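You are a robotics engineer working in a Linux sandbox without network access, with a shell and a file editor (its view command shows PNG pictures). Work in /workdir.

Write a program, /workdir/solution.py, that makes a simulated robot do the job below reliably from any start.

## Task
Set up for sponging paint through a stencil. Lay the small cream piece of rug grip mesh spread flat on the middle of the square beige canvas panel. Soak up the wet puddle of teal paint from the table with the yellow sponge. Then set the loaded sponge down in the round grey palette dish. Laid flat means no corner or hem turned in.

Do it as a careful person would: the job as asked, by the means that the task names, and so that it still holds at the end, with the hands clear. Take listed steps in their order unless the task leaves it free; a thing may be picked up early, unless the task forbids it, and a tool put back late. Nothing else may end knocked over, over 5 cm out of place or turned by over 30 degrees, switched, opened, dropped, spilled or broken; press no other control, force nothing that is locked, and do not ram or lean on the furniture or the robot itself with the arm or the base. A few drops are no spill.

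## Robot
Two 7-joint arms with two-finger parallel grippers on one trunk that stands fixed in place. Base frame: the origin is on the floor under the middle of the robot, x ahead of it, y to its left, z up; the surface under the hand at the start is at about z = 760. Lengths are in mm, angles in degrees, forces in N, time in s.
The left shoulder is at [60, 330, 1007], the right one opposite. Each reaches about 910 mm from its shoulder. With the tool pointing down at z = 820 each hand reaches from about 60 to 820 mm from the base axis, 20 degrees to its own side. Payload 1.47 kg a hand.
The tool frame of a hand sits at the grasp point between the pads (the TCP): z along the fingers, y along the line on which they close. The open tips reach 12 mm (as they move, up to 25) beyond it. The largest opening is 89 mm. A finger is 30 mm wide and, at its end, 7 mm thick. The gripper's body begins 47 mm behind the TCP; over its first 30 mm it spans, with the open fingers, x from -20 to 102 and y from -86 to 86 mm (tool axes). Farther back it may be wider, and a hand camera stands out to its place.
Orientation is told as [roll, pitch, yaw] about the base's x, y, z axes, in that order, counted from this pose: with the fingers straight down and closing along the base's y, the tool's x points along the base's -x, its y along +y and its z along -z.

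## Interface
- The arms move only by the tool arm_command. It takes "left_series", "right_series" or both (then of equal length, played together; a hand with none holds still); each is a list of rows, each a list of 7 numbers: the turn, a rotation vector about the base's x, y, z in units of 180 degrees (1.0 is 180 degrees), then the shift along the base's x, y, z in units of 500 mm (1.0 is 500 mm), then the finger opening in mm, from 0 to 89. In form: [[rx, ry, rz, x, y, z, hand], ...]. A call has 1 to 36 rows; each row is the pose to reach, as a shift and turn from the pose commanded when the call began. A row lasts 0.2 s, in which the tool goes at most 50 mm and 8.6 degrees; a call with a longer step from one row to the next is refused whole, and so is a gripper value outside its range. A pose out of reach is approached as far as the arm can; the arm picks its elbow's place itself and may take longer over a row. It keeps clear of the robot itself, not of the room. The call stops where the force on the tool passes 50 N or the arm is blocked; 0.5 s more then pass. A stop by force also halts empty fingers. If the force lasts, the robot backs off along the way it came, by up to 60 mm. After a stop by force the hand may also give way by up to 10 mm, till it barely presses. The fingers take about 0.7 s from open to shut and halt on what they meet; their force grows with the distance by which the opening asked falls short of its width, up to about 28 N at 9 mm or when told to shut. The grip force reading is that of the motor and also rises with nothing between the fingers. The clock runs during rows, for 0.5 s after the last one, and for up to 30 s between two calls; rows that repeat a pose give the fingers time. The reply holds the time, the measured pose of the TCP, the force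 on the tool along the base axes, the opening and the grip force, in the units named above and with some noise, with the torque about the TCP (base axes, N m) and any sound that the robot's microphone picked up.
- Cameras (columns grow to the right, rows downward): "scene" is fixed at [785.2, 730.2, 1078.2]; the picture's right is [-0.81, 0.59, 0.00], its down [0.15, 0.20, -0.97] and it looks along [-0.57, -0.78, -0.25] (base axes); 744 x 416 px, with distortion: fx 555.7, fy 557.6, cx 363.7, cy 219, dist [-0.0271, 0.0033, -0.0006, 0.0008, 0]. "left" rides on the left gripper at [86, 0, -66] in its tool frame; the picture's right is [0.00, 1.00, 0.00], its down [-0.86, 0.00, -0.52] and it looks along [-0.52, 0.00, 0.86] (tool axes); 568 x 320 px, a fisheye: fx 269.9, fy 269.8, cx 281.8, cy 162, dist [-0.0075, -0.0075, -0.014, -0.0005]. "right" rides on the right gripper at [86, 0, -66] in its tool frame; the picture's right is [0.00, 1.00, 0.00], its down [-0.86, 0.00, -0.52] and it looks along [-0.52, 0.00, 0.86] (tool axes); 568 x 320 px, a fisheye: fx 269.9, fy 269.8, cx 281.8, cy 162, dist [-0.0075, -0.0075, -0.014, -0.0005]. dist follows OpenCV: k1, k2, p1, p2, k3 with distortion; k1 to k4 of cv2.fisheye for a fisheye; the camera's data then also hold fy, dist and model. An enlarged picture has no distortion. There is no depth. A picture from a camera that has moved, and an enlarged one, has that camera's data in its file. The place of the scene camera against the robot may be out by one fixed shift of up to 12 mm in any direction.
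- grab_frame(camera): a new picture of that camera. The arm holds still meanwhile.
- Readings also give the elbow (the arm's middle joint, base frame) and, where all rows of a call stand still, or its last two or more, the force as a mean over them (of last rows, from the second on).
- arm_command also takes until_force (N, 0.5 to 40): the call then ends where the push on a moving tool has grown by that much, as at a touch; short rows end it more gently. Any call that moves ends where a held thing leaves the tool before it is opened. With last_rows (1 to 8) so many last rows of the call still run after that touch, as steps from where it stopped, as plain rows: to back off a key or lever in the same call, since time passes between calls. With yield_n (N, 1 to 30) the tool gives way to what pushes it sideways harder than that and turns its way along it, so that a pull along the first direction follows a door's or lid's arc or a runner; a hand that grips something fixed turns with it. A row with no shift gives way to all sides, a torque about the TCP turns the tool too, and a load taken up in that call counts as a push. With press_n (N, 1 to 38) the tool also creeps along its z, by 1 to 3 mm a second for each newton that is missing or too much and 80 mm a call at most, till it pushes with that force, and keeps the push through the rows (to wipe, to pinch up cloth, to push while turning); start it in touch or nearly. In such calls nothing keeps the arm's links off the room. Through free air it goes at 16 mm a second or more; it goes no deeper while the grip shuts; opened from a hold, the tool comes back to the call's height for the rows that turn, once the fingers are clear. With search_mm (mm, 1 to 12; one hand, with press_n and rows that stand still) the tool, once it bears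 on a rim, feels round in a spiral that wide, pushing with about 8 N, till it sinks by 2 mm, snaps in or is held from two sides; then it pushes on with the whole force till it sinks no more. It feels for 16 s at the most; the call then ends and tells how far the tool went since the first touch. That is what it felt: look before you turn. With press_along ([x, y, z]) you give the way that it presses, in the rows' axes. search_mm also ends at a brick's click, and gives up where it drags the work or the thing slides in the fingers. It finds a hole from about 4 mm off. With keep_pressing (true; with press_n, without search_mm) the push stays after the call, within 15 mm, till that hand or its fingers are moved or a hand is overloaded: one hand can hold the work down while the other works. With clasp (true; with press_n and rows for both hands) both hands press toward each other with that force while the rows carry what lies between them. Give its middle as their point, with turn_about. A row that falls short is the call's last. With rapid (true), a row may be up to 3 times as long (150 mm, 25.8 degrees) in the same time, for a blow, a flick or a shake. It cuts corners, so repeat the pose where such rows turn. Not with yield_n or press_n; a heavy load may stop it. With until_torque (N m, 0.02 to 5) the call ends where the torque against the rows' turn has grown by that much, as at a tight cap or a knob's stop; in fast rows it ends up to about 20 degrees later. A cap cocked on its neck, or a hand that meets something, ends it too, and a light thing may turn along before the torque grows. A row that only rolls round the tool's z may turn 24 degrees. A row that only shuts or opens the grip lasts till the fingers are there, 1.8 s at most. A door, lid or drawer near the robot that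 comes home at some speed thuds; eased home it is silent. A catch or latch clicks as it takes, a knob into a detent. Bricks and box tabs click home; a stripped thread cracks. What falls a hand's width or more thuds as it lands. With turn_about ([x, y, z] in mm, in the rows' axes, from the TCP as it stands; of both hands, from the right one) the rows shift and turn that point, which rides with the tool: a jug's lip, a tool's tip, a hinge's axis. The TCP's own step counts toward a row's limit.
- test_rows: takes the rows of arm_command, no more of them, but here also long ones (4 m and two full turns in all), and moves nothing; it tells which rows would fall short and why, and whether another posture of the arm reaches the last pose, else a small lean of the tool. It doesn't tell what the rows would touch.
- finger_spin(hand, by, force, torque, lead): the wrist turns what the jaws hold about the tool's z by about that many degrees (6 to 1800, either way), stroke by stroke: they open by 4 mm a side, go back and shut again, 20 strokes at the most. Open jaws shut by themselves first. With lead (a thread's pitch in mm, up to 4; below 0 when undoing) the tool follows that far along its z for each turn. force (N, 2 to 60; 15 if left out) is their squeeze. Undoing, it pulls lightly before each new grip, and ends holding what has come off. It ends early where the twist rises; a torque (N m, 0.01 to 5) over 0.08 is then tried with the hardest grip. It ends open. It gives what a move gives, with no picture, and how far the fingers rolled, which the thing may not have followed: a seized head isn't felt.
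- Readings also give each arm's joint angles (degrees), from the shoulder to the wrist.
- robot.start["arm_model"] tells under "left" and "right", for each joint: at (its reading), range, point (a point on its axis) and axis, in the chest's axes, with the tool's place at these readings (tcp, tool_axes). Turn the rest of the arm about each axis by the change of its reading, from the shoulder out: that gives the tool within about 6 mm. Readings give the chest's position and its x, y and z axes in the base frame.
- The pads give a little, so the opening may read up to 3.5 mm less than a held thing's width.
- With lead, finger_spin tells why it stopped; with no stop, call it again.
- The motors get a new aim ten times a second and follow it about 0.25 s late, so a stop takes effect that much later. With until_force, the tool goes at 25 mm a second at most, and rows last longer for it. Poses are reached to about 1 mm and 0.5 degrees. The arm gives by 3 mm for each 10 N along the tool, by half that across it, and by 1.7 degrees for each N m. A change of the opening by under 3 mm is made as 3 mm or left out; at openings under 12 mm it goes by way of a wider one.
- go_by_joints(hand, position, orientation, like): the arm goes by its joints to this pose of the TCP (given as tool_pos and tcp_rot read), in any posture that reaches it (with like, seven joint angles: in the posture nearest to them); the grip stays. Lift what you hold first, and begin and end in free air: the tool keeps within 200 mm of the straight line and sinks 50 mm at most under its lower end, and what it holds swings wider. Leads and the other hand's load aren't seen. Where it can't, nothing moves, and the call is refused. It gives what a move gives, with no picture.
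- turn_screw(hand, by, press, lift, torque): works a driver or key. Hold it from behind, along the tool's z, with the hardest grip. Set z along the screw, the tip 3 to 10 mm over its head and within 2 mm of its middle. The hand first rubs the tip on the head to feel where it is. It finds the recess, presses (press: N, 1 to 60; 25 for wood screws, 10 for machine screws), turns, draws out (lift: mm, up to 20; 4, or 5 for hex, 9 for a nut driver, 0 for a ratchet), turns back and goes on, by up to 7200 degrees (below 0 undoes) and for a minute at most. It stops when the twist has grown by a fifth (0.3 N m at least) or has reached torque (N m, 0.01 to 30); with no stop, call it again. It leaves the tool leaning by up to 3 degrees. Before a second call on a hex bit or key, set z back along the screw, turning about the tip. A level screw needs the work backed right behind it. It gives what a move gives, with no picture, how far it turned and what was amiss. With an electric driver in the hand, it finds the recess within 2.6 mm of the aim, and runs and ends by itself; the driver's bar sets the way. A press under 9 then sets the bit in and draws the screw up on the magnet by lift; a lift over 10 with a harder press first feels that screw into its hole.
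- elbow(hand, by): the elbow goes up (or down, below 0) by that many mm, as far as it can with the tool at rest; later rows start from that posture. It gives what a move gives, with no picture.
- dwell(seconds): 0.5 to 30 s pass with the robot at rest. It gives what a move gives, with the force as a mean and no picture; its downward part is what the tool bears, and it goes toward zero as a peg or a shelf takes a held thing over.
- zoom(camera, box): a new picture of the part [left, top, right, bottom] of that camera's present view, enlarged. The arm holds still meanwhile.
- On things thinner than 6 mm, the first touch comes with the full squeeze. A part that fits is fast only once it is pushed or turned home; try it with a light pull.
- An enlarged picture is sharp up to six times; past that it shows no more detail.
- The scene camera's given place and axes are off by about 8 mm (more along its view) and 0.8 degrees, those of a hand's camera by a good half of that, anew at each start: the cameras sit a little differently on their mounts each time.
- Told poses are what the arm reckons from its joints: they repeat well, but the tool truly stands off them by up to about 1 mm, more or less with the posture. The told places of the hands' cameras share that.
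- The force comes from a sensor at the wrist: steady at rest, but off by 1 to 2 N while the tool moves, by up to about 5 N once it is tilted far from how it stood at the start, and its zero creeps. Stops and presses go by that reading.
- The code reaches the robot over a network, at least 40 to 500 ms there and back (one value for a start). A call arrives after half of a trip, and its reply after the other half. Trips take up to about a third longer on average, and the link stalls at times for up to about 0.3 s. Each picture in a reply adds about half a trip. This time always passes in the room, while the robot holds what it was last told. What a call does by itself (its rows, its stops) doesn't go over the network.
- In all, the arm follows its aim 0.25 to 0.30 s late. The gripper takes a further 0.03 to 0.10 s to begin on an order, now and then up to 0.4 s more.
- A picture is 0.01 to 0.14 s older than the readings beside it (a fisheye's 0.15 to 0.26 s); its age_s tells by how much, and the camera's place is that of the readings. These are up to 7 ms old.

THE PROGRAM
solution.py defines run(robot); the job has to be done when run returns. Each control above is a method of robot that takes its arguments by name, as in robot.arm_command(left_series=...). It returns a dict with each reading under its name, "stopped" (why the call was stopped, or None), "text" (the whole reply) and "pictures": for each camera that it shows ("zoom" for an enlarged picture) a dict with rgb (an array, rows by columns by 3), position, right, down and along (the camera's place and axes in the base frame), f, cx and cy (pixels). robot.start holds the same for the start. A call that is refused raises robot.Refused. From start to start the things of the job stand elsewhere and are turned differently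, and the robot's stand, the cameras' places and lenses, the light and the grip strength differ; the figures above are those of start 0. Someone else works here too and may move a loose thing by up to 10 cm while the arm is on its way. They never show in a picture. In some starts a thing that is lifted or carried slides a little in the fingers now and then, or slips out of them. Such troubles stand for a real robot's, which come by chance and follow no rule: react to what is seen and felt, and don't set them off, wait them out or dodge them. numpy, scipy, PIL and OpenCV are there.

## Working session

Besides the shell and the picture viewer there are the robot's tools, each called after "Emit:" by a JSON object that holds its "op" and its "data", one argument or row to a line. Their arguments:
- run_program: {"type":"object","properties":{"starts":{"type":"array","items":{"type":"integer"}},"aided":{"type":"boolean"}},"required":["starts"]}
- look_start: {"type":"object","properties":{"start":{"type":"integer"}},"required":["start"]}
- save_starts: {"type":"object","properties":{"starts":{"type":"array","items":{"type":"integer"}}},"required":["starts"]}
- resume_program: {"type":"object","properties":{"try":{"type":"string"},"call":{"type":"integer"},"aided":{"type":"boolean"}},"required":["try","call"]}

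Start 0 reads:
time_s: 0.0
left_tool_pos: [438.0, 150.6, 1028.1]
left_tcp_rot: [0.0, 0.0, 0.0]
left_ft_force: [0.0, 0.0, 0.0]
left_ft_torque: [0.0, 0.0, 0.0]
left_finger_gap: 88.8
left_grasp_force: 0.1
left_joint angles: [48.9, -12.6, -21.3, 119.2, -4.8, 72.6, -150.5]
left_elbow: [64.2, 355.1, 1303.9]
right_tool_pos: [518.0, -353.1, 1009.1]
right_tcp_rot: [-0.1, 0.0, -0.1]
right_ft_force: [0.0, 0.0, 0.0]
right_ft_torque: [0.0, 0.0, 0.0]
right_finger_gap: 88.8
right_grasp_force: 0.0
right_joint angles: [96.5, -48.2, -73.5, 110.4, -45.7, 88.0, -147.5]
right_elbow: [133.0, -531.0, 1213.9]
chest position: [-0.1, -0.1, 1007.0]
chest axes: [[1.0, -0.0002, 0.0], [0.0002, 1.0, 0.0], [0.0, 0.0, 1.0]]
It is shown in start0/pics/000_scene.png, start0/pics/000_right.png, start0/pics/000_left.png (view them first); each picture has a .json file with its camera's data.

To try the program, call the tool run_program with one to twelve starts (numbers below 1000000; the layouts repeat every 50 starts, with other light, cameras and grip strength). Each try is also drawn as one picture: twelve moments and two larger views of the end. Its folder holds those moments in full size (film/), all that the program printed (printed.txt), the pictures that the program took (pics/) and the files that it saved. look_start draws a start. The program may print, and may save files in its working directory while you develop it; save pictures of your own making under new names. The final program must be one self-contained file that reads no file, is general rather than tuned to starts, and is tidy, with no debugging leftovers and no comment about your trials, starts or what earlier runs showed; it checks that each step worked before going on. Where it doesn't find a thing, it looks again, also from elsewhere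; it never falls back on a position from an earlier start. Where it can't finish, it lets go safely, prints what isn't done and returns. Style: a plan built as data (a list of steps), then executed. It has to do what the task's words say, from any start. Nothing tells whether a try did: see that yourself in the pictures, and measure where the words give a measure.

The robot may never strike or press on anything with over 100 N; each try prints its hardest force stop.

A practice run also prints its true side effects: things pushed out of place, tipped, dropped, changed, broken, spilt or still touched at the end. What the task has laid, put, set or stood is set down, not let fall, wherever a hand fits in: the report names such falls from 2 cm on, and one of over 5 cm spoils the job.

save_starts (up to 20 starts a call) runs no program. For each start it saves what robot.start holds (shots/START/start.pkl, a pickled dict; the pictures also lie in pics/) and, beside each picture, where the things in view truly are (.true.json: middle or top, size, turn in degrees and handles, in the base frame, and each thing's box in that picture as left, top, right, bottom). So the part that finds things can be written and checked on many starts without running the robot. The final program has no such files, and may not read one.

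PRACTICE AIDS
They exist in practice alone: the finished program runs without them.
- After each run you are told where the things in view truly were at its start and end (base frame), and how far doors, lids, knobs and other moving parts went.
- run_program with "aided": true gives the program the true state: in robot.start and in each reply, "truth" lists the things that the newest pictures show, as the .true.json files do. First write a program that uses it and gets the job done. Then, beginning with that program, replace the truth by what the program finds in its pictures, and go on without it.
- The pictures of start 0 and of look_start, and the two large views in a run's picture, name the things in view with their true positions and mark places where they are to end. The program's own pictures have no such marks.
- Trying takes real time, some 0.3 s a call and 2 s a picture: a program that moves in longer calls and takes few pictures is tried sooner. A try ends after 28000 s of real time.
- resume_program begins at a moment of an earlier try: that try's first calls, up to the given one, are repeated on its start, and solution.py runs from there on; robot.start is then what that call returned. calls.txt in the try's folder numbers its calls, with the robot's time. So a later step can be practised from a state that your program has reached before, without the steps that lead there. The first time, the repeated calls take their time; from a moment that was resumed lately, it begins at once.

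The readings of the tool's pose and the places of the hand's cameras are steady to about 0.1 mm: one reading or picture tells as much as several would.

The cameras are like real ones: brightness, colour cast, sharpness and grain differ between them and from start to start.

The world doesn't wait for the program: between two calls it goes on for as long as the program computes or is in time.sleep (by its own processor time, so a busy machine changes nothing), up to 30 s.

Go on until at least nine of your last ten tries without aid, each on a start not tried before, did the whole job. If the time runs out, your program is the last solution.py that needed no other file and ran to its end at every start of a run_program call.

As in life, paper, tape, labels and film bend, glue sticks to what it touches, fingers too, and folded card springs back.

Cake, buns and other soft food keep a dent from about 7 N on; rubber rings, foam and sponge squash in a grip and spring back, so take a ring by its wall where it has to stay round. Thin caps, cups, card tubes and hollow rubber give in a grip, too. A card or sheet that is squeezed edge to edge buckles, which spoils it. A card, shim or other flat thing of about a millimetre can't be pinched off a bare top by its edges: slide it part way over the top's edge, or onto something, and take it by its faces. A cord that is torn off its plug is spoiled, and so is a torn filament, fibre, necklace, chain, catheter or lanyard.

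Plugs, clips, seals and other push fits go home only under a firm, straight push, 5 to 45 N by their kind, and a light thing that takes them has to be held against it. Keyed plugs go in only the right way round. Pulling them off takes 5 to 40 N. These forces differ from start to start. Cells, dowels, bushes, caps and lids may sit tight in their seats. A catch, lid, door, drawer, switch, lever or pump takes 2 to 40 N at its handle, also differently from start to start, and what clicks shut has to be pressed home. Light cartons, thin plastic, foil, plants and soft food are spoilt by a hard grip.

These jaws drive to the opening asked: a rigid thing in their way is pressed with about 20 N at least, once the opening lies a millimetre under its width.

```bash
cd /workdir; ls -laR . | head -50; cat start0/pics/*.json; nproc; free -g; python3 -c "import cv2, scipy, numpy; print(cv2.__version__, scipy.__version__, numpy.__version__)"
```

```text
.:
total 16
drwxr-xr-x  4 agent agent 4096 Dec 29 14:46 .
drwxr-xr-x 22 root  root  4096 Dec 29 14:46 ..
drwxr-xr-x  2 agent agent 4096 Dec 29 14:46 pics
drwxr-xr-x  3 agent agent 4096 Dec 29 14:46 start0

./pics:
total 8
drwxr-xr-x 2 agent agent 4096 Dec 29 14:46 .
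drwxr-xr-x 4 agent agent 4096 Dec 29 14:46 ..

./start0:
total 12
drwxr-xr-x 3 agent agent 4096 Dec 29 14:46 .
drwxr-xr-x 4 agent agent 4096 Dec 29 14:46 ..
drwxr-xr-x 2 agent agent 4096 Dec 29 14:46 pics

./start0/pics:
total 864
drwxr-xr-x 2 agent agent   4096 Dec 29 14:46 .
drwxr-xr-x 3 agent agent   4096 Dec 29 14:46 ..
-rw-r--r-- 1 agent agent    270 Jan  1  1970 000_left.json
-rw-r--r-- 1 agent agent 244846 Jan  1  1970 000_left.png
-rw-r--r-- 1 agent agent    274 Jan  1  1970 000_right.json
-rw-r--r-- 1 agent agent 252441 Jan  1  1970 000_right.png
-rw-r--r-- 1 agent agent    272 Jan  1  1970 000_scene.json
-rw-r--r-- 1 agent agent 362674 Jan  1  1970 000_scene.png
{"position": [350.8, 151.6, 1094.1], "right": [0.0012, 1.0, 0.0006], "down": [0.856, -0.0014, 0.5169], "along": [0.5169, -0.0002, -0.856], "f": 269.9, "cx": 281.8, "cy": 162.0, "fy": 269.8, "dist": [-0.0075, -0.0075, -0.014, -0.0005], "model": "fisheye", "age_s": 0.162}{"position": [431.2, -352.7, 1075.6], "right": [0.0025, 1.0, -0.0006], "down": [0.8557, -0.0018, 0.5175], "along": [0.5175, -0.0017, -0.8557], "f": 269.9, "cx": 281.8, "cy": 162.0, "fy": 269.8, "dist": [-0.0075, -0.0075, -0.014, -0.0005], "model": "fisheye", "age_s": 0.195}{"position": [785.2, 730.2, 1078.2], "right": [-0.8083, 0.5887, 0.0], "down": [0.149, 0.2045, -0.9675], "along": [-0.5696, -0.782, -0.253], "f": 555.7, "cx": 363.7, "cy": 219.0, "fy": 557.6, "dist": [-0.0271, 0.0033, -0.0006, 0.0008, 0], "model": "radial", "age_s": 0.019}2
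               total        used        free      shared  buff/cache   available
Mem:               3           0           3           0           0           3
Swap:              0           0           0
4.12.0 1.16.1 2.3.5
```

View /workdir/start0/pics/000_scene.png

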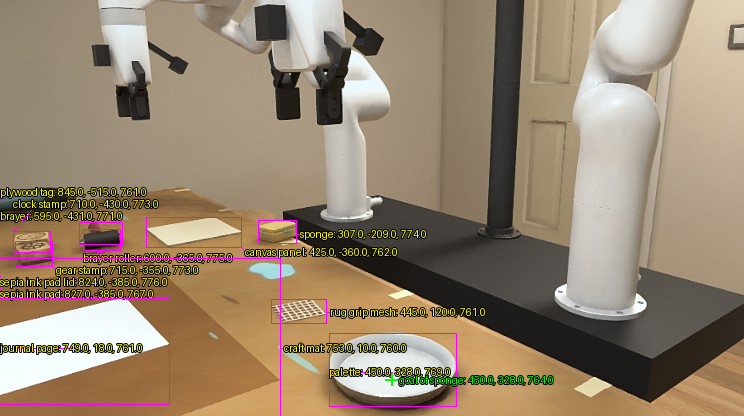

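View /workdir/start0/pics/000_right.png

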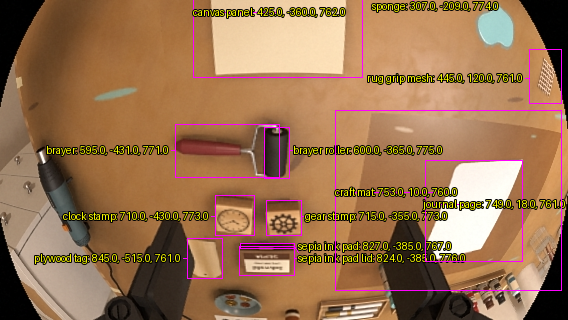

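View /workdir/start0/pics/000_left.png

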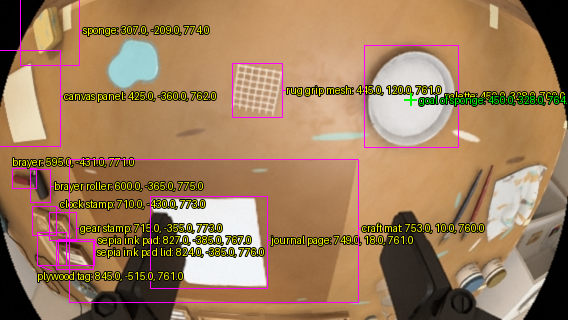

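Emit:
{"op": "save_starts", "data": {
  "starts": [0,1,2,3,4,5,6,7,8,9,10,11,12,13,14,15,16,17,18,19]
}}

```text
shots/0: start.pkl, pics/000_scene.true.json, pics/000_right.true.json, pics/000_left.true.json
shots/1: start.pkl, pics/000_scene.true.json, pics/000_right.true.json, pics/000_left.true.json
shots/2: start.pkl, pics/000_scene.true.json, pics/000_right.true.json, pics/000_left.true.json
shots/3: start.pkl, pics/000_scene.true.json, pics/000_right.true.json, pics/000_left.true.json
shots/4: start.pkl, pics/000_scene.true.json, pics/000_right.true.json, pics/000_left.true.json
shots/5: start.pkl, pics/000_scene.true.json, pics/000_right.true.json, pics/000_left.true.json
shots/6: start.pkl, pics/000_scene.true.json, pics/000_right.true.json, pics/000_left.true.json
shots/7: start.pkl, pics/000_scene.true.json, pics/000_right.true.json, pics/000_left.true.json
shots/8: start.pkl, pics/000_scene.true.json, pics/000_right.true.json, pics/000_left.true.json
shots/9: start.pkl, pics/000_scene.true.json, pics/000_right.true.json, pics/000_left.true.json
shots/10: start.pkl, pics/000_scene.true.json, pics/000_right.true.json, pics/000_left.true.json
shots/11: start.pkl, pics/000_scene.true.json, pics/000_right.true.json, pics/000_left.true.json
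shots/12: start.pkl, pics/000_scene.true.json, pics/000_right.true.json, pics/000_left.true.json
shots/13: start.pkl, pics/000_scene.true.json, pics/000_right.true.json, pics/000_left.true.json
shots/14: start.pkl, pics/000_scene.true.json, pics/000_right.true.json, pics/000_left.true.json
shots/15: start.pkl, pics/000_scene.true.json, pics/000_right.true.json, pics/000_left.true.json
shots/16: start.pkl, pics/000_scene.true.json, pics/000_right.true.json, pics/000_left.true.json
shots/17: start.pkl, pics/000_scene.true.json, pics/000_right.true.json, pics/000_left.true.json
shots/18: start.pkl, pics/000_scene.true.json, pics/000_right.true.json, pics/000_left.true.json
shots/19: start.pkl, pics/000_scene.true.json, pics/000_right.true.json, pics/000_left.true.json
```

```bash
cd /workdir; ls -R shots/0; cat shots/0/pics/000_left.true.json; echo; python3 -c "
import pickle
s=pickle.load(open('shots/0/start.pkl','rb'))
for k,v in s.items():
    if k=='pictures':
        for c,p in v.items(): print(c,{a:(b if a!='rgb' else b.shape) for a,b in p.items()})
    else: print(k,repr(v))
"
```

```text
shots/0:
pics
start.pkl

shots/0/pics:
000_left.json
000_left.png
000_left.true.json
000_right.json
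000_right.png
000_right.true.json
000_scene.json
000_scene.png
000_scene.true.json
{"time_s": 0.0, "things": [{"name": "rug grip mesh", "centre": [445.0, 120.0, 761.0], "corners": [[483.0, 141.0, 761.0], [422.0, 153.0, 761.0], [411.0, 98.0, 761.0], [472.0, 86.0, 761.0]], "top_z": 761.0, "own_corners": [[422.0, 153.0, 761.0], [411.0, 98.0, 761.0], [472.0, 86.0, 761.0], [483.0, 141.0, 761.0]], "lies_open": 1.0, "box": [232, 63, 282, 117]}, {"name": "canvas face", "top": [425.0, -360.0, 764.0], "size": [140.0, 140.0], "yaw": -90.0}, {"name": "sponge", "centre": [307.0, -209.0, 774.0], "corners": [[342.0, -220.0, 772.0], [331.0, -181.0, 767.0], [272.0, -198.0, 786.0], [283.0, -237.0, 767.0]], "top_z": 788.0, "box": [20, -10, 79, 65]}, {"name": "palette", "top": [450.0, 328.0, 764.0], "size": [88.0, 88.0], "yaw": 55.0}, {"name": "brayer roller", "centre": [600.0, -365.0, 775.0], "moves": "turns", "axis": [-1.0, 0.07, 0.0], "pivot": [600.0, -365.0, 775.0], "now": 0.3, "shut_open": [0.0, 360.0], "box": [30, 169, 50, 202]}, {"name": "canvas panel", "centre": [425.0, -360.0, 762.0], "size": [150.0, 150.0, 4.0], "yaw": -90.0, "tilt": 0, "foot_top_z": [760.0, 764.0], "box": [-7, 50, 60, 146]}, {"name": "brayer", "centre": [595.0, -431.0, 771.0], "size": [137.0, 76.0, 22.0], "yaw": 86.0, "tilt": 0, "foot_top_z": [760.0, 782.0], "box": [12, 168, 36, 188]}, {"name": "gear stamp", "centre": [715.0, -355.0, 773.0], "size": [50.0, 50.0, 27.0], "yaw": -86.0, "tilt": 0, "foot_top_z": [760.0, 787.0], "box": [49, 212, 76, 240]}, {"name": "clock stamp", "centre": [710.0, -430.0, 773.0], "size": [56.0, 56.0, 27.0], "yaw": -97.0, "tilt": 0, "foot_top_z": [760.0, 787.0], "box": [32, 206, 56, 235]}, {"name": "palette", "centre": [450.0, 328.0, 769.0], "size": [134.0, 131.0, 18.0], "yaw": 55.0, "tilt":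 0, "foot_top_z": [760.0, 778.0], "box": [364, 45, 458, 147]}, {"name": "sepia ink pad lid", "centre": [824.0, -385.0, 776.0], "handles": [[785.0, -385.0, 774.0]], "moves": "turns", "axis": [0.0, 1.0, 0.0], "pivot": [863.0, -385.0, 769.0], "now": -0.0, "shut_open": [0.0, 170.0], "box": [56, 241, 93, 269]}, {"name": "sepia ink pad", "centre": [827.0, -385.0, 767.0], "size": [94.0, 76.0, 14.0], "yaw": -90.0, "tilt": 0, "foot_top_z": [760.0, 774.0], "box": [58, 239, 94, 265]}, {"name": "journal page", "centre": [749.0, 18.0, 761.0], "corners": [[873.0, -63.0, 761.0], [870.0, 119.0, 761.0], [620.0, 109.0, 761.0], [631.0, -73.0, 761.0]], "top_z": 761.0, "own_corners": [[620.0, 109.0, 761.0], [631.0, -73.0, 761.0], [873.0, -63.0, 761.0], [870.0, 119.0, 761.0]], "lies_open": 1.0, "box": [150, 196, 267, 288]}, {"name": "craft mat", "centre": [753.0, 10.0, 760.0], "corners": [[956.0, -242.0, 760.0], [956.0, 262.0, 760.0], [550.0, 262.0, 760.0], [550.0, -242.0, 760.0]], "top_z": 760.0, "own_corners": [[550.0, 262.0, 760.0], [550.0, -242.0, 760.0], [956.0, -242.0, 760.0], [956.0, 262.0, 760.0]], "lies_open": 1.0, "box": [69, 159, 358, 302]}, {"name": "plywood tag", "centre": [845.0, -515.0, 761.0], "size": [70.0, 120.0, 3.0], "yaw": -93.0, "tilt": 0, "foot_top_z": [760.0, 763.0], "box": [37, 232, 66, 265]}]}
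stopped None
text 'time_s: 0.0\nleft_tool_pos: [438.0, 150.6, 1028.1]\nleft_tcp_rot: [0.0, 0.0, 0.0]\nleft_ft_force: [0.0, 0.0, 0.0]\nleft_ft_torque: [0.0, 0.0, 0.0]\nleft_finger_gap: 88.8\nleft_grasp_force: 0.1\nleft_joint angles: [48.9, -12.6, -21.3, 119.2, -4.8, 72.6, -150.5]\nleft_elbow: [64.2, 355.1, 1303.9]\nright_tool_pos: [518.0, -353.1, 1009.1]\nright_tcp_rot: [-0.1, 0.0, -0.1]\nright_ft_force: [0.0, 0.0, 0.0]\nright_ft_torque: [0.0, 0.0, 0.0]\nright_finger_gap: 88.8\nright_grasp_force: 0.0\nright_joint angles: [96.5, -48.2, -73.5, 110.4, -45.7, 88.0, -147.5]\nright_elbow: [133.0, -531.0, 1213.9]\nchest position: [-0.1, -0.1, 1007.0]\nchest axes: [[1.0, -0.0002, 0.0], [0.0002, 1.0, 0.0], [0.0, 0.0, 1.0]]'
time_s 0.0
left_tool_pos [438.0, 150.6, 1028.1]
left_tcp_rot [0.0, 0.0, 0.0]
left_ft_force [0.0, 0.0, 0.0]
left_ft_torque [0.0, 0.0, 0.0]
left_finger_gap 88.8
left_grasp_force 0.1
left_joint angles [48.9, -12.6, -21.3, 119.2, -4.8, 72.6, -150.5]
left_elbow [64.2, 355.1, 1303.9]
right_tool_pos [518.0, -353.1, 1009.1]
right_tcp_rot [-0.1, 0.0, -0.1]
right_ft_force [0.0, 0.0, 0.0]
right_ft_torque [0.0, 0.0, 0.0]
right_finger_gap 88.8
right_grasp_force 0.0
right_joint angles [96.5, -48.2, -73.5, 110.4, -45.7, 88.0, -147.5]
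right_elbow [133.0, -531.0, 1213.9]
chest position [-0.1, -0.1, 1007.0]
chest axes [[1.0, -0.0002, 0.0], [0.0002, 1.0, 0.0], [0.0, 0.0, 1.0]]
scene {'position': array([ 785.2,  730.2, 1078.2]), 'right': array([-0.8083,  0.5887,  0.    ]), 'down': array([ 0.149 ,  0.2045, -0.9675]), 'along': array([-0.5696, -0.782 , -0.253 ]), 'f': 555.7, 'cx': 363.7, 'cy': 219.0, 'fy': 557.6, 'dist': array([-0.0271,  0.0033, -0.0006,  0.0008,  0.    ]), 'model': 'radial', 'age_s': 0.019, 'rgb': (416, 744, 3)}
right {'position': array([ 431.2, -352.7, 1075.6]), 'right': array([ 2.5e-03,  1.0e+00, -6.0e-04]), 'down': array([ 0.8557, -0.0018,  0.5175]), 'along': array([ 0.5175, -0.0017, -0.8557]), 'f': 269.9, 'cx': 281.8, 'cy': 162.0, 'fy': 269.8, 'dist': array([-0.0075, -0.0075, -0.014 , -0.0005]), 'model': 'fisheye', 'age_s': 0.195, 'rgb': (320, 568, 3)}
left {'position': array([ 350.8,  151.6, 1094.1]), 'right': array([1.2e-03, 1.0e+00, 6.0e-04]), 'down': array([ 0.856 , -0.0014,  0.5169]), 'along': array([ 5.169e-01, -2.000e-04, -8.560e-01]), 'f': 269.9, 'cx': 281.8, 'cy': 162.0, 'fy': 269.8, 'dist': array([-0.0075, -0.0075, -0.014 , -0.0005]), 'model': 'fisheye', 'age_s': 0.162, 'rgb': (320, 568, 3)}
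arm_model {'left': {'at': [48.9, -12.58, -21.29, 119.16, -4.77, 72.64, -150.49], 'range': [[-175.0, 175.0], [-116.0, 118.0], [-175.0, 175.0], [-3.0, 181.0], [-175.0, 175.0], [-95.0, 178.0], [-175.0, 175.0]], 'point': [[60.0, 330.0, 0.0], [60.0, 330.0, 0.0], [18.1, 378.1, 286.0], [63.8, 354.6, 296.6], [371.6, 188.0, 268.1], [371.6, 188.0, 268.1], [437.7, 150.6, 171.1]], 'axis': [[0.0, 0.0, -1.0], [0.7535, 0.6574, 0.0], [0.1432, -0.1641, -0.976], [0.4691, 0.8796, -0.0791], [-0.8308, 0.4698, 0.2984], [0.4923, 0.8704, 0.0002], [0.0, -0.0002, 1.0]], 'slides': [False, False, False, False, False, False, False], 'tcp': [437.7, 150.6, 21.3], 'tool_axes': [[-1.0, -0.0003, 0.0], [-0.0003, 1.0, 0.0002], [0.0, 0.0002, -1.0]]}, 'right': {'at': [96.47, -48.17, -73.51, 110.43, -45.71, 88.01, -147.5], 'range': [[-175.0, 175.0], [-116.0, 118.0], [-175.0, 175.0], [-3.0, 181.0], [-175.0, 175.0], [-95.0, 178.0], [-175.0, 175.0]], 'point': [[60.0, -330.0, 0.0], [60.0, -330.0, 0.0], [84.6, -546.9, 195.4], [133.5, -531.4, 206.5], [453.7, -393.6, 248.8], [453.7, -393.6, 248.8], [517.9, -352.9, 151.8]], 'axis': [[0.0, 0.0, 1.0], [-0.9936, -0.1127, 0.0], [0.084, -0.7404, 0.667], [-0.3541, 0.6034, 0.7145], [0.8435, 0.536, -0.0346], [-0.5363, 0.844, -0.0013], [0.0008, -0.001, -1.0]], 'slides': [False, False, False, False, False, False, False], 'tcp': [518.0, -353.0, 2.0], 'tool_axes': [[-1.0, 0.0011, -0.0008], [0.0011, 1.0, -0.001], [0.0008, -0.001, -1.0]]}}
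```

Emit:
{"op": "save_starts", "data": {
  "starts": [20,21,22,23,24,25,26,27,28,29,30,31,32,33,34,35,36,37,38,39]
}}

```text
shots/20: start.pkl, pics/000_scene.true.json, pics/000_right.true.json, pics/000_left.true.json
shots/21: start.pkl, pics/000_scene.true.json, pics/000_right.true.json, pics/000_left.true.json
shots/22: start.pkl, pics/000_scene.true.json, pics/000_right.true.json, pics/000_left.true.json
shots/23: start.pkl, pics/000_scene.true.json, pics/000_right.true.json, pics/000_left.true.json
shots/24: start.pkl, pics/000_scene.true.json, pics/000_right.true.json, pics/000_left.true.json
shots/25: start.pkl, pics/000_scene.true.json, pics/000_right.true.json, pics/000_left.true.json
shots/26: start.pkl, pics/000_scene.true.json, pics/000_right.true.json, pics/000_left.true.json
shots/27: start.pkl, pics/000_scene.true.json, pics/000_right.true.json, pics/000_left.true.json
shots/28: start.pkl, pics/000_scene.true.json, pics/000_right.true.json, pics/000_left.true.json
shots/29: start.pkl, pics/000_scene.true.json, pics/000_right.true.json, pics/000_left.true.json
shots/30: start.pkl, pics/000_scene.true.json, pics/000_right.true.json, pics/000_left.true.json
shots/31: start.pkl, pics/000_scene.true.json, pics/000_right.true.json, pics/000_left.true.json
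shots/32: start.pkl, pics/000_scene.true.json, pics/000_right.true.json, pics/000_left.true.json
shots/33: start.pkl, pics/000_scene.true.json, pics/000_right.true.json, pics/000_left.true.json
shots/34: start.pkl, pics/000_scene.true.json, pics/000_right.true.json, pics/000_left.true.json
shots/35: start.pkl, pics/000_scene.true.json, pics/000_right.true.json, pics/000_left.true.json
shots/36: start.pkl, pics/000_scene.true.json, pics/000_right.true.json, pics/000_left.true.json
shots/37: start.pkl, pics/000_scene.true.json, pics/000_right.true.json, pics/000_left.true.json
shots/38: start.pkl, pics/000_scene.true.json, pics/000_right.true.json, pics/000_left.true.json
shots/39: start.pkl, pics/000_scene.true.json, pics/000_right.true.json, pics/000_left.true.json
```

```bash
cd /workdir; cat > summ.py <<'E'
import pickle,json,glob,sys,numpy as np
def truth(i):
    d={}
    for c in ['scene','left','right']:
        for t in json.load(open(f'shots/{i}/pics/000_{c}.true.json'))['things']:
            k=t['name']+('_top' if 'top' in t else '')
            d.setdefault(k,t)
    return d
if __name__=='__main__':
  for i in range(int(sys.argv[1]),int(sys.argv[2])):
    s=pickle.load(open(f'shots/{i}/start.pkl','rb'))
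    d=truth(i)
    def sz(t):
        c=np.array(t['corners'])[:,:2]
        a=c[1]-c[0];b=c[2]-c[1]
        return round(np.linalg.norm(a)),round(np.linalg.norm(b)),round(np.degrees(np.arctan2(a[1],a[0])))
    g=lambda n:d.get(n,{})
    print(i,'L',s['left_tool_pos'],'R',s['right_tool_pos'],'cam',s['pictures']['scene']['position'], s['chest position'])
    for n in ['rug grip mesh','sponge']:
        if n in d: print('    ',n,d[n]['centre'],sz(d[n]),d[n]['top_z'],d[n].get('lies_open'))
    for n in ['canvas panel','palette']:
        if n in d: print('    ',n,d[n]['centre'],d[n]['size'],d[n]['yaw'])
    print('    ',[k for k in d if k not in ['rug grip mesh','sponge','canvas panel','palette','palette_top','canvas face_top']])
E
python3 summ.py 0 20
```

```text
0 L [438.0, 150.6, 1028.1] R [518.0, -353.1, 1009.1] cam [ 785.2  730.2 1078.2] [-0.1, -0.1, 1007.0]
     rug grip mesh [445.0, 120.0, 761.0] (62, 56, 169) 761.0 1.0
     sponge [307.0, -209.0, 774.0] (41, 61, 106) 788.0 None
     canvas panel [425.0, -360.0, 762.0] [150.0, 150.0, 4.0] -90.0
     palette [450.0, 328.0, 769.0] [134.0, 131.0, 18.0] 55.0
     ['brayer roller', 'brayer', 'gear stamp', 'clock stamp', 'sepia ink pad lid', 'sepia ink pad', 'journal page', 'craft mat', 'plywood tag']
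1 L [383.7, 77.7, 1102.2] R [414.7, -295.9, 1024.4] cam [ 861.7  734.5 1211. ] [0.1, -0.1, 1007.2]
     rug grip mesh [495.0, 120.0, 761.0] (62, 56, 169) 761.0 1.0
     sponge [475.0, -245.0, 774.0] (40, 61, 117) 788.0 None
     canvas panel [475.0, -360.0, 762.0] [150.0, 150.0, 4.0] -90.0
     palette [466.0, 353.0, 769.0] [134.0, 131.0, 18.0] -23.0
     ['brayer roller', 'brayer', 'gear stamp', 'clock stamp']
2 L [435.4, 157.1, 1054.6] R [431.6, -168.2, 1025.8] cam [  86.4  777.  1216.8] [0.1, 0.1, 1006.9]
     rug grip mesh [395.0, 170.0, 761.0] (62, 56, 169) 761.0 1.0
     sponge [401.0, -111.0, 774.0] (60, 40, 132) 788.0 None
     canvas panel [375.0, -310.0, 762.0] [150.0, 150.0, 4.0] -90.0
     palette [342.0, 307.0, 769.0] [134.0, 131.0, 18.0] -63.0
     ['brayer roller', 'brayer', 'gear stamp', 'clock stamp', 'journal page', 'craft mat', 'teal paint flip lid', 'bottle cap', 'white paint flip lid']
3 L [377.6, 103.4, 1097.7] R [404.4, -224.1, 1096.7] cam [ 929.  -669.9 1177.7] [0.2, 0.1, 1007.1]
     rug grip mesh [395.0, 170.0, 761.0] (62, 56, 169) 761.0 1.0
     sponge [397.0, -104.0, 774.0] (61, 41, 164) 788.0 None
     canvas panel [375.0, -310.0, 762.0] [150.0, 150.0, 4.0] -90.0
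     palette [311.0, 312.0, 769.0] [134.0, 131.0, 18.0] 164.0
     ['brayer roller', 'brayer', 'gear stamp', 'clock stamp']
4 L [424.3, 184.9, 1072.6] R [431.4, -168.0, 1002.6] cam [ 153.3 -854.  1279.4] [0.0, -0.1, 1007.0]
     rug grip mesh [395.0, 220.0, 761.0] (63, 56, 169) 761.0 1.0
     sponge [326.0, -85.0, 774.0] (41, 60, 90) 788.0 None
     canvas panel [375.0, -260.0, 762.0] [150.0, 150.0, 4.0] -90.0
     palette [310.0, 395.0, 769.0] [134.0, 131.0, 18.0] -141.0
     ['brayer roller', 'brayer', 'gear stamp', 'clock stamp', 'journal page', 'craft mat', 'sepia ink pad lid', 'sepia ink pad', 'teal paint flip lid', 'bottle cap']
5 L [364.0, 144.4, 1094.2] R [428.9, -174.2, 1017.5] cam [ 985.1  701.9 1164.2] [0.0, 0.1, 1007.0]
     rug grip mesh [495.0, 170.0, 761.0] (62, 56, 169) 761.0 1.0
     sponge [378.0, -92.0, 774.0] (41, 60, 154) 788.0 None
     canvas panel [475.0, -310.0, 762.0] [150.0, 150.0, 4.0] -90.0
     ['brayer roller', 'brayer', 'gear stamp']
6 L [416.4, 202.2, 1015.9] R [414.4, -205.3, 1084.6] cam [ 998.2  886.5 1156.5] [0.0, 0.1, 1006.9]
     rug grip mesh [495.0, 170.0, 761.0] (62, 56, 169) 761.0 1.0
     sponge [414.0, -175.0, 774.0] (41, 61, 162) 788.0 None
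     canvas panel [475.0, -310.0, 762.0] [150.0, 150.0, 4.0] -90.0
     palette [493.0, 560.0, 769.0] [134.0, 131.0, 18.0] 39.0
     ['brayer roller', 'brayer']
7 L [418.2, 199.6, 1083.5] R [423.4, -186.4, 1005.6] cam [ 872. -746. 1334.] [0.1, 0.1, 1007.3]
     rug grip mesh [445.0, 170.0, 761.0] (62, 56, 169) 761.0 1.0
     sponge [429.0, -166.0, 774.0] (42, 61, 123) 788.0 None
     canvas panel [425.0, -310.0, 762.0] [150.0, 150.0, 4.0] -90.0
     palette [399.0, 506.0, 769.0] [134.0, 131.0, 18.0] -162.0
     ['brayer roller', 'brayer', 'gear stamp', 'clock stamp']
8 L [390.0, 249.5, 1104.8] R [371.6, -123.9, 1093.0] cam [ 933.   726.1 1257.4] [0.1, 0.1, 1006.9]
     rug grip mesh [495.0, 220.0, 761.0] (63, 56, 169) 761.0 1.0
     sponge [567.0, 111.0, 774.0] (41, 61, 167) 788.0 None
     canvas panel [475.0, -260.0, 762.0] [150.0, 150.0, 4.0] -90.0
     palette [398.0, 414.0, 769.0] [134.0, 131.0, 18.0] -63.0
     ['brayer roller']
9 L [354.2, 168.9, 1105.3] R [434.2, -160.0, 1042.1] cam [ 731.6  983.1 1099.2] [0.1, 0.0, 1007.2]
     rug grip mesh [495.0, 170.0, 761.0] (62, 56, 169) 761.0 1.0
     sponge [365.0, -88.0, 774.0] (61, 40, 122) 788.0 None
     canvas panel [475.0, -310.0, 762.0] [150.0, 150.0, 4.0] -90.0
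     ['brayer roller', 'brayer', 'gear stamp']
10 L [373.9, 116.9, 1090.7] R [403.5, -226.6, 1083.9] cam [ 987.1 -634.7 1161.8] [-0.0, -0.1, 1007.0]
     rug grip mesh [395.0, 170.0, 761.0] (62, 56, 169) 761.0 1.0
     sponge [442.0, -163.0, 774.0] (62, 41, 133) 788.0 None
     canvas panel [375.0, -310.0, 762.0] [150.0, 150.0, 4.0] -90.0
     palette [310.0, 399.0, 769.0] [134.0, 131.0, 18.0] 135.0
     ['brayer roller', 'brayer', 'gear stamp', 'clock stamp']
11 L [378.5, 98.9, 1090.4] R [411.0, -212.8, 1022.7] cam [  71.8  911.1 1111. ] [0.0, 0.0, 1007.1]
     rug grip mesh [445.0, 120.0, 761.0] (62, 56, 169) 761.0 1.0
     sponge [359.0, -190.0, 774.0] (61, 41, 136) 788.0 None
     canvas panel [425.0, -360.0, 762.0] [150.0, 150.0, 4.0] -90.0
     ['brayer roller', 'brayer', 'gear stamp', 'clock stamp']
12 L [415.9, 203.0, 1051.7] R [421.0, -192.7, 1058.7] cam [ 172.   834.7 1263.4] [0.0, -0.3, 1006.9]
     rug grip mesh [445.0, 220.0, 761.0] (63, 56, 169) 761.0 1.0
     sponge [312.0, -215.0, 774.0] (40, 60, 96) 788.0 None
     canvas panel [425.0, -260.0, 762.0] [150.0, 150.0, 4.0] -90.0
     palette [426.0, 375.0, 769.0] [134.0, 131.0, 18.0] 56.0
     ['brayer roller', 'brayer', 'gear stamp', 'clock stamp', 'journal page']
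13 L [426.4, 178.8, 1052.0] R [422.1, -190.4, 1050.7] cam [  93.8  941.5 1258.5] [0.0, 0.1, 1007.1]
     rug grip mesh [445.0, 120.0, 761.0] (62, 56, 169) 761.0 1.0
     sponge [495.0, -171.0, 774.0] (40, 61, 150) 788.0 None
     canvas panel [425.0, -360.0, 762.0] [150.0, 150.0, 4.0] -90.0
     palette [442.0, 502.0, 769.0] [134.0, 131.0, 18.0] -156.0
     ['brayer roller', 'brayer', 'gear stamp']
14 L [445.9, 123.6, 1041.9] R [345.9, -183.1, 1101.4] cam [1131.   569.9 1111.2] [0.1, 0.3, 1007.0]
     rug grip mesh [495.0, 120.0, 761.0] (62, 56, 169) 761.0 1.0
     sponge [442.0, -178.0, 774.0] (61, 41, 97) 788.0 None
     canvas panel [475.0, -360.0, 762.0] [150.0, 150.0, 4.0] -90.0
     palette [558.0, 387.0, 769.0] [134.0, 131.0, 18.0] -180.0
     []
15 L [412.2, 210.0, 1081.5] R [428.8, -175.4, 1038.6] cam [  28.7  984.6 1234.1] [-0.1, -0.1, 1007.1]
     rug grip mesh [495.0, 220.0, 761.0] (63, 56, 169) 761.0 1.0
     sponge [507.0, -149.0, 774.0] (61, 41, 153) 788.0 None
     canvas panel [475.0, -260.0, 762.0] [150.0, 150.0, 4.0] -90.0
     ['brayer roller', 'brayer', 'gear stamp']
16 L [378.6, 99.3, 1073.7] R [457.5, -275.9, 1000.3] cam [ 814.9  691.1 1099.8] [0.0, -0.2, 1006.9]
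     rug grip mesh [445.0, 120.0, 761.0] (62, 56, 169) 761.0 1.0
     sponge [313.0, -339.0, 774.0] (61, 41, 112) 788.0 None
     canvas panel [425.0, -360.0, 762.0] [150.0, 150.0, 4.0] -90.0
     palette [349.0, 288.0, 769.0] [134.0, 131.0, 18.0] 159.0
     ['brayer roller', 'brayer', 'gear stamp', 'clock stamp', 'sepia ink pad lid', 'sepia ink pad']
17 L [438.8, 242.9, 1061.7] R [418.3, -196.3, 1013.4] cam [ 289.7  914.5 1259.4] [-0.1, -0.2, 1007.1]
     rug grip mesh [395.0, 170.0, 761.0] (62, 56, 169) 761.0 1.0
     sponge [345.0, -111.0, 774.0] (41, 60, 152) 788.0 None
     canvas panel [375.0, -310.0, 762.0] [150.0, 150.0, 4.0] -90.0
     palette [422.0, 439.0, 769.0] [134.0, 131.0, 18.0] -3.0
     ['brayer roller', 'brayer', 'gear stamp', 'clock stamp', 'journal page', 'craft mat', 'teal paint flip lid', 'bottle cap', 'sepia ink pad lid']
18 L [445.9, 125.1, 1040.3] R [425.9, -181.9, 1034.4] cam [ 997.7 -736.7 1073.3] [0.0, -0.0, 1007.1]
     rug grip mesh [445.0, 170.0, 761.0] (62, 56, 169) 761.0 1.0
     sponge [449.0, -167.0, 774.0] (60, 42, 169) 788.0 None
     canvas panel [425.0, -310.0, 762.0] [150.0, 150.0, 4.0] -90.0
     palette [442.0, 375.0, 769.0] [134.0, 131.0, 18.0] -14.0
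     ['brayer roller', 'brayer', 'gear stamp', 'journal page', 'craft mat', 'clock stamp']
19 L [382.9, 259.2, 1079.4] R [443.6, -132.1, 1017.1] cam [  92.8 -885.7 1297.6] [-0.0, -0.0, 1007.1]
     rug grip mesh [445.0, 170.0, 761.0] (62, 56, 169) 761.0 1.0
     sponge [340.0, 85.0, 774.0] (61, 41, 95) 788.0 None
     canvas panel [425.0, -310.0, 762.0] [150.0, 150.0, 4.0] -90.0
     palette [378.0, 548.0, 769.0] [134.0, 131.0, 18.0] -158.0
     ['brayer roller', 'brayer', 'gear stamp', 'clock stamp', 'craft mat', 'journal page']
```

```bash
cd /workdir; python3 summ.py 20 40 | grep -v "brayer\|\[\]"; mkdir -p v; cat > mont.py <<'E'
import pickle,numpy as np,cv2,sys
def mont(ids,name):
    rows=[]
    for i in ids:
        s=pickle.load(open(f'shots/{i}/start.pkl','rb'))
        p=s['pictures']
        sc=cv2.resize(p['scene']['rgb'],(572,320))
        r=np.hstack([sc,p['right']['rgb'],p['left']['rgb']]).copy()
        cv2.putText(r,str(i),(5,25),0,0.9,(255,0,0),2)
        rows.append(r)
    cv2.imwrite(name,np.vstack(rows)[:,:,::-1])
for k in range(0,40,4): mont(range(k,k+4),f'v/m{k}.png')
E
python3 mont.py
```

```text
20 L [424.7, 183.9, 1005.2] R [433.8, -161.2, 1016.7] cam [ 897.4 -755.6 1261.4] [0.1, -0.1, 1006.9]
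     rug grip mesh [495.0, 170.0, 761.0] (62, 56, 169) 761.0 1.0
     sponge [413.0, -112.0, 774.0] (41, 61, 93) 788.0 None
     canvas panel [475.0, -310.0, 762.0] [150.0, 150.0, 4.0] -90.0
     palette [454.0, 371.0, 769.0] [134.0, 131.0, 18.0] 73.0
21 L [383.5, 79.2, 1104.5] R [427.3, -256.7, 1083.7] cam [ 822.7 -849.6 1133.9] [-0.2, 0.2, 1007.2]
     rug grip mesh [445.0, 120.0, 761.0] (62, 56, 169) 761.0 1.0
     sponge [352.0, -203.0, 774.0] (60, 41, 120) 788.0 None
     canvas panel [425.0, -360.0, 762.0] [150.0, 150.0, 4.0] -90.0
     palette [372.0, 316.0, 769.0] [134.0, 131.0, 18.0] -9.0
22 L [415.8, 204.1, 1061.6] R [377.5, -103.5, 1066.1] cam [ 982.  -647.7 1319.6] [0.1, -0.1, 1007.0]
     rug grip mesh [445.0, 170.0, 761.0] (62, 56, 169) 761.0 1.0
     sponge [332.0, -77.0, 774.0] (41, 61, 89) 788.0 None
     canvas panel [425.0, -310.0, 762.0] [150.0, 150.0, 4.0] -90.0
     palette [374.0, 530.0, 769.0] [134.0, 131.0, 18.0] -6.0
23 L [372.9, 120.2, 1070.0] R [465.0, -200.4, 1042.1] cam [  95.2  960.3 1143.2] [-0.1, -0.0, 1007.0]
     rug grip mesh [445.0, 120.0, 761.0] (62, 56, 169) 761.0 1.0
     sponge [386.0, -179.0, 774.0] (41, 61, 124) 788.0 None
     canvas panel [425.0, -360.0, 762.0] [150.0, 150.0, 4.0] -90.0
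24 L [438.8, 219.1, 998.9] R [423.9, -185.6, 1034.8] cam [ -68.  1230.4 1278.4] [-0.0, 0.0, 1007.1]
     rug grip mesh [495.0, 170.0, 761.0] (62, 56, 169) 761.0 1.0
     sponge [503.0, -137.0, 774.0] (41, 61, 101) 788.0 None
     canvas panel [475.0, -310.0, 762.0] [150.0, 150.0, 4.0] -90.0
     palette [522.0, 496.0, 769.0] [134.0, 131.0, 18.0] 93.0
25 L [413.8, 206.7, 1054.8] R [415.1, -204.3, 1042.0] cam [ 372.4  944.8 1197.6] [-0.0, -0.0, 1007.0]
     rug grip mesh [395.0, 170.0, 761.0] (62, 56, 169) 761.0 1.0
     sponge [284.0, -188.0, 774.0] (61, 41, 171) 788.0 None
     canvas panel [375.0, -310.0, 762.0] [150.0, 150.0, 4.0] -90.0
     palette [418.0, 457.0, 769.0] [134.0, 131.0, 18.0] 167.0
26 L [378.4, 99.9, 1094.8] R [562.4, -282.0, 1002.9] cam [ 977.4 -756.4 1188.6] [0.0, -0.1, 1007.1]
     rug grip mesh [445.0, 120.0, 761.0] (62, 56, 169) 761.0 1.0
     sponge [422.0, -168.0, 774.0] (41, 61, 169) 788.0 None
     canvas panel [425.0, -360.0, 762.0] [150.0, 150.0, 4.0] -90.0
27 L [400.3, 231.9, 1069.3] R [447.9, -116.1, 1025.8] cam [ 769.3  930.6 1124.6] [-0.1, -0.0, 1006.9]
     rug grip mesh [495.0, 220.0, 761.0] (62, 56, 169) 761.0 1.0
     sponge [366.0, -114.0, 774.0] (61, 41, 120) 788.0 None
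     canvas panel [475.0, -260.0, 762.0] [150.0, 150.0, 4.0] -90.0
     palette [422.0, 494.0, 769.0] [134.0, 131.0, 18.0] -50.0
28 L [437.2, 150.6, 1001.1] R [529.7, -317.1, 998.5] cam [ 854.7 -784.4 1263.8] [-0.1, -0.0, 1007.2]
     rug grip mesh [445.0, 120.0, 761.0] (62, 56, 169) 761.0 1.0
     sponge [323.0, -205.0, 774.0] (61, 40, 166) 788.0 None
     canvas panel [425.0, -360.0, 762.0] [150.0, 150.0, 4.0] -90.0
29 L [372.5, 120.8, 1099.1] R [401.7, -229.3, 1081.0] cam [1054.6 -593.9 1277.7] [0.3, -0.0, 1007.1]
     rug grip mesh [495.0, 170.0, 761.0] (62, 56, 169) 761.0 1.0
     sponge [514.0, -100.0, 774.0] (60, 40, 109) 788.0 None
     canvas panel [475.0, -310.0, 762.0] [150.0, 150.0, 4.0] -90.0
     palette [409.0, 314.0, 769.0] [134.0, 131.0, 18.0] -140.0
30 L [375.7, 110.7, 1094.1] R [428.4, -277.8, 1082.0] cam [ 848.7 -778.5 1298.6] [0.0, -0.1, 1007.0]
     rug grip mesh [445.0, 120.0, 761.0] (62, 56, 169) 761.0 1.0
     sponge [392.0, -167.0, 774.0] (41, 61, 128) 788.0 None
     canvas panel [425.0, -360.0, 762.0] [150.0, 150.0, 4.0] -90.0
     palette [518.0, 350.0, 769.0] [134.0, 131.0, 18.0] 107.0
31 L [437.3, 149.4, 1007.2] R [435.1, -158.4, 1052.3] cam [ 598.6 1164.6 1363.3] [-0.1, 0.0, 1006.9]
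     rug grip mesh [445.0, 170.0, 761.0] (62, 56, 169) 761.0 1.0
     sponge [509.0, -69.0, 774.0] (41, 61, 91) 788.0 None
     canvas panel [425.0, -310.0, 762.0] [150.0, 150.0, 4.0] -90.0
     palette [371.0, 366.0, 769.0] [134.0, 131.0, 18.0] 116.0
32 L [378.3, 102.6, 1075.9] R [409.5, -215.6, 1021.8] cam [ 587.9  768.2 1269.8] [-0.0, -0.1, 1007.1]
     rug grip mesh [495.0, 170.0, 761.0] (62, 56, 169) 761.0 1.0
     sponge [393.0, -102.0, 774.0] (61, 41, 89) 788.0 None
     canvas panel [475.0, -310.0, 762.0] [150.0, 150.0, 4.0] -90.0
     palette [392.0, 290.0, 769.0] [134.0, 131.0, 18.0] 20.0
33 L [431.2, 168.0, 1043.5] R [472.5, -266.0, 1019.8] cam [  34.3  816.1 1093.9] [-0.1, 0.1, 1006.9]
     rug grip mesh [495.0, 170.0, 761.0] (62, 56, 169) 761.0 1.0
     sponge [467.0, -190.0, 774.0] (41, 60, 128) 788.0 None
     canvas panel [475.0, -310.0, 762.0] [150.0, 150.0, 4.0] -90.0
     palette [491.0, 375.0, 769.0] [134.0, 131.0, 18.0] 115.0
34 L [416.2, 202.3, 1085.2] R [423.2, -186.7, 1017.2] cam [  -8.8  808.3 1311.4] [0.0, -0.1, 1006.9]
     rug grip mesh [445.0, 170.0, 761.0] (62, 56, 169) 761.0 1.0
     sponge [518.0, 13.0, 774.0] (40, 61, 171) 788.0 None
     canvas panel [425.0, -310.0, 762.0] [150.0, 150.0, 4.0] -90.0
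     palette [521.0, 431.0, 769.0] [134.0, 131.0, 18.0] -67.0
35 L [422.0, 189.9, 1039.1] R [429.8, -171.8, 1021.3] cam [ 843.1 -766.  1273.2] [-0.0, 0.0, 1007.2]
     rug grip mesh [495.0, 170.0, 761.0] (62, 56, 169) 761.0 1.0
     sponge [378.0, -138.0, 774.0] (60, 40, 102) 788.0 None
     canvas panel [475.0, -310.0, 762.0] [150.0, 150.0, 4.0] -90.0
     palette [392.0, 390.0, 769.0] [134.0, 131.0, 18.0] -16.0
36 L [385.9, 65.6, 1086.7] R [508.1, -313.3, 1028.1] cam [ 129.3  747.3 1187.5] [-0.1, -0.0, 1007.1]
     rug grip mesh [445.0, 120.0, 761.0] (62, 56, 169) 761.0 1.0
     sponge [419.0, -230.0, 774.0] (61, 41, 166) 788.0 None
     canvas panel [425.0, -360.0, 762.0] [150.0, 150.0, 4.0] -90.0
     palette [463.0, 308.0, 769.0] [134.0, 131.0, 18.0] -6.0
37 L [447.1, 119.8, 1058.2] R [442.5, -221.3, 1100.9] cam [ 884.9 -850.5 1152. ] [-0.1, 0.2, 1007.2]
     rug grip mesh [445.0, 120.0, 761.0] (62, 56, 169) 761.0 1.0
     sponge [434.0, -244.0, 774.0] (60, 40, 119) 788.0 None
     canvas panel [425.0, -360.0, 762.0] [150.0, 150.0, 4.0] -90.0
38 L [421.2, 190.4, 1042.3] R [410.4, -213.9, 1085.9] cam [ 812.5  739.1 1101.3] [0.0, 0.1, 1007.0]
     rug grip mesh [445.0, 170.0, 761.0] (62, 56, 169) 761.0 1.0
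     sponge [326.0, -148.0, 774.0] (41, 61, 172) 788.0 None
     canvas panel [425.0, -310.0, 762.0] [150.0, 150.0, 4.0] -90.0
     palette [393.0, 350.0, 769.0] [134.0, 131.0, 18.0] 67.0
39 L [365.4, 140.1, 1088.7] R [434.8, -158.7, 1019.6] cam [1046.6 -684.9 1083.5] [0.0, -0.1, 1006.9]
     rug grip mesh [445.0, 170.0, 761.0] (62, 56, 169) 761.0 1.0
     sponge [470.0, -131.0, 774.0] (41, 61, 126) 788.0 None
     canvas panel [425.0, -310.0, 762.0] [150.0, 150.0, 4.0] -90.0
```

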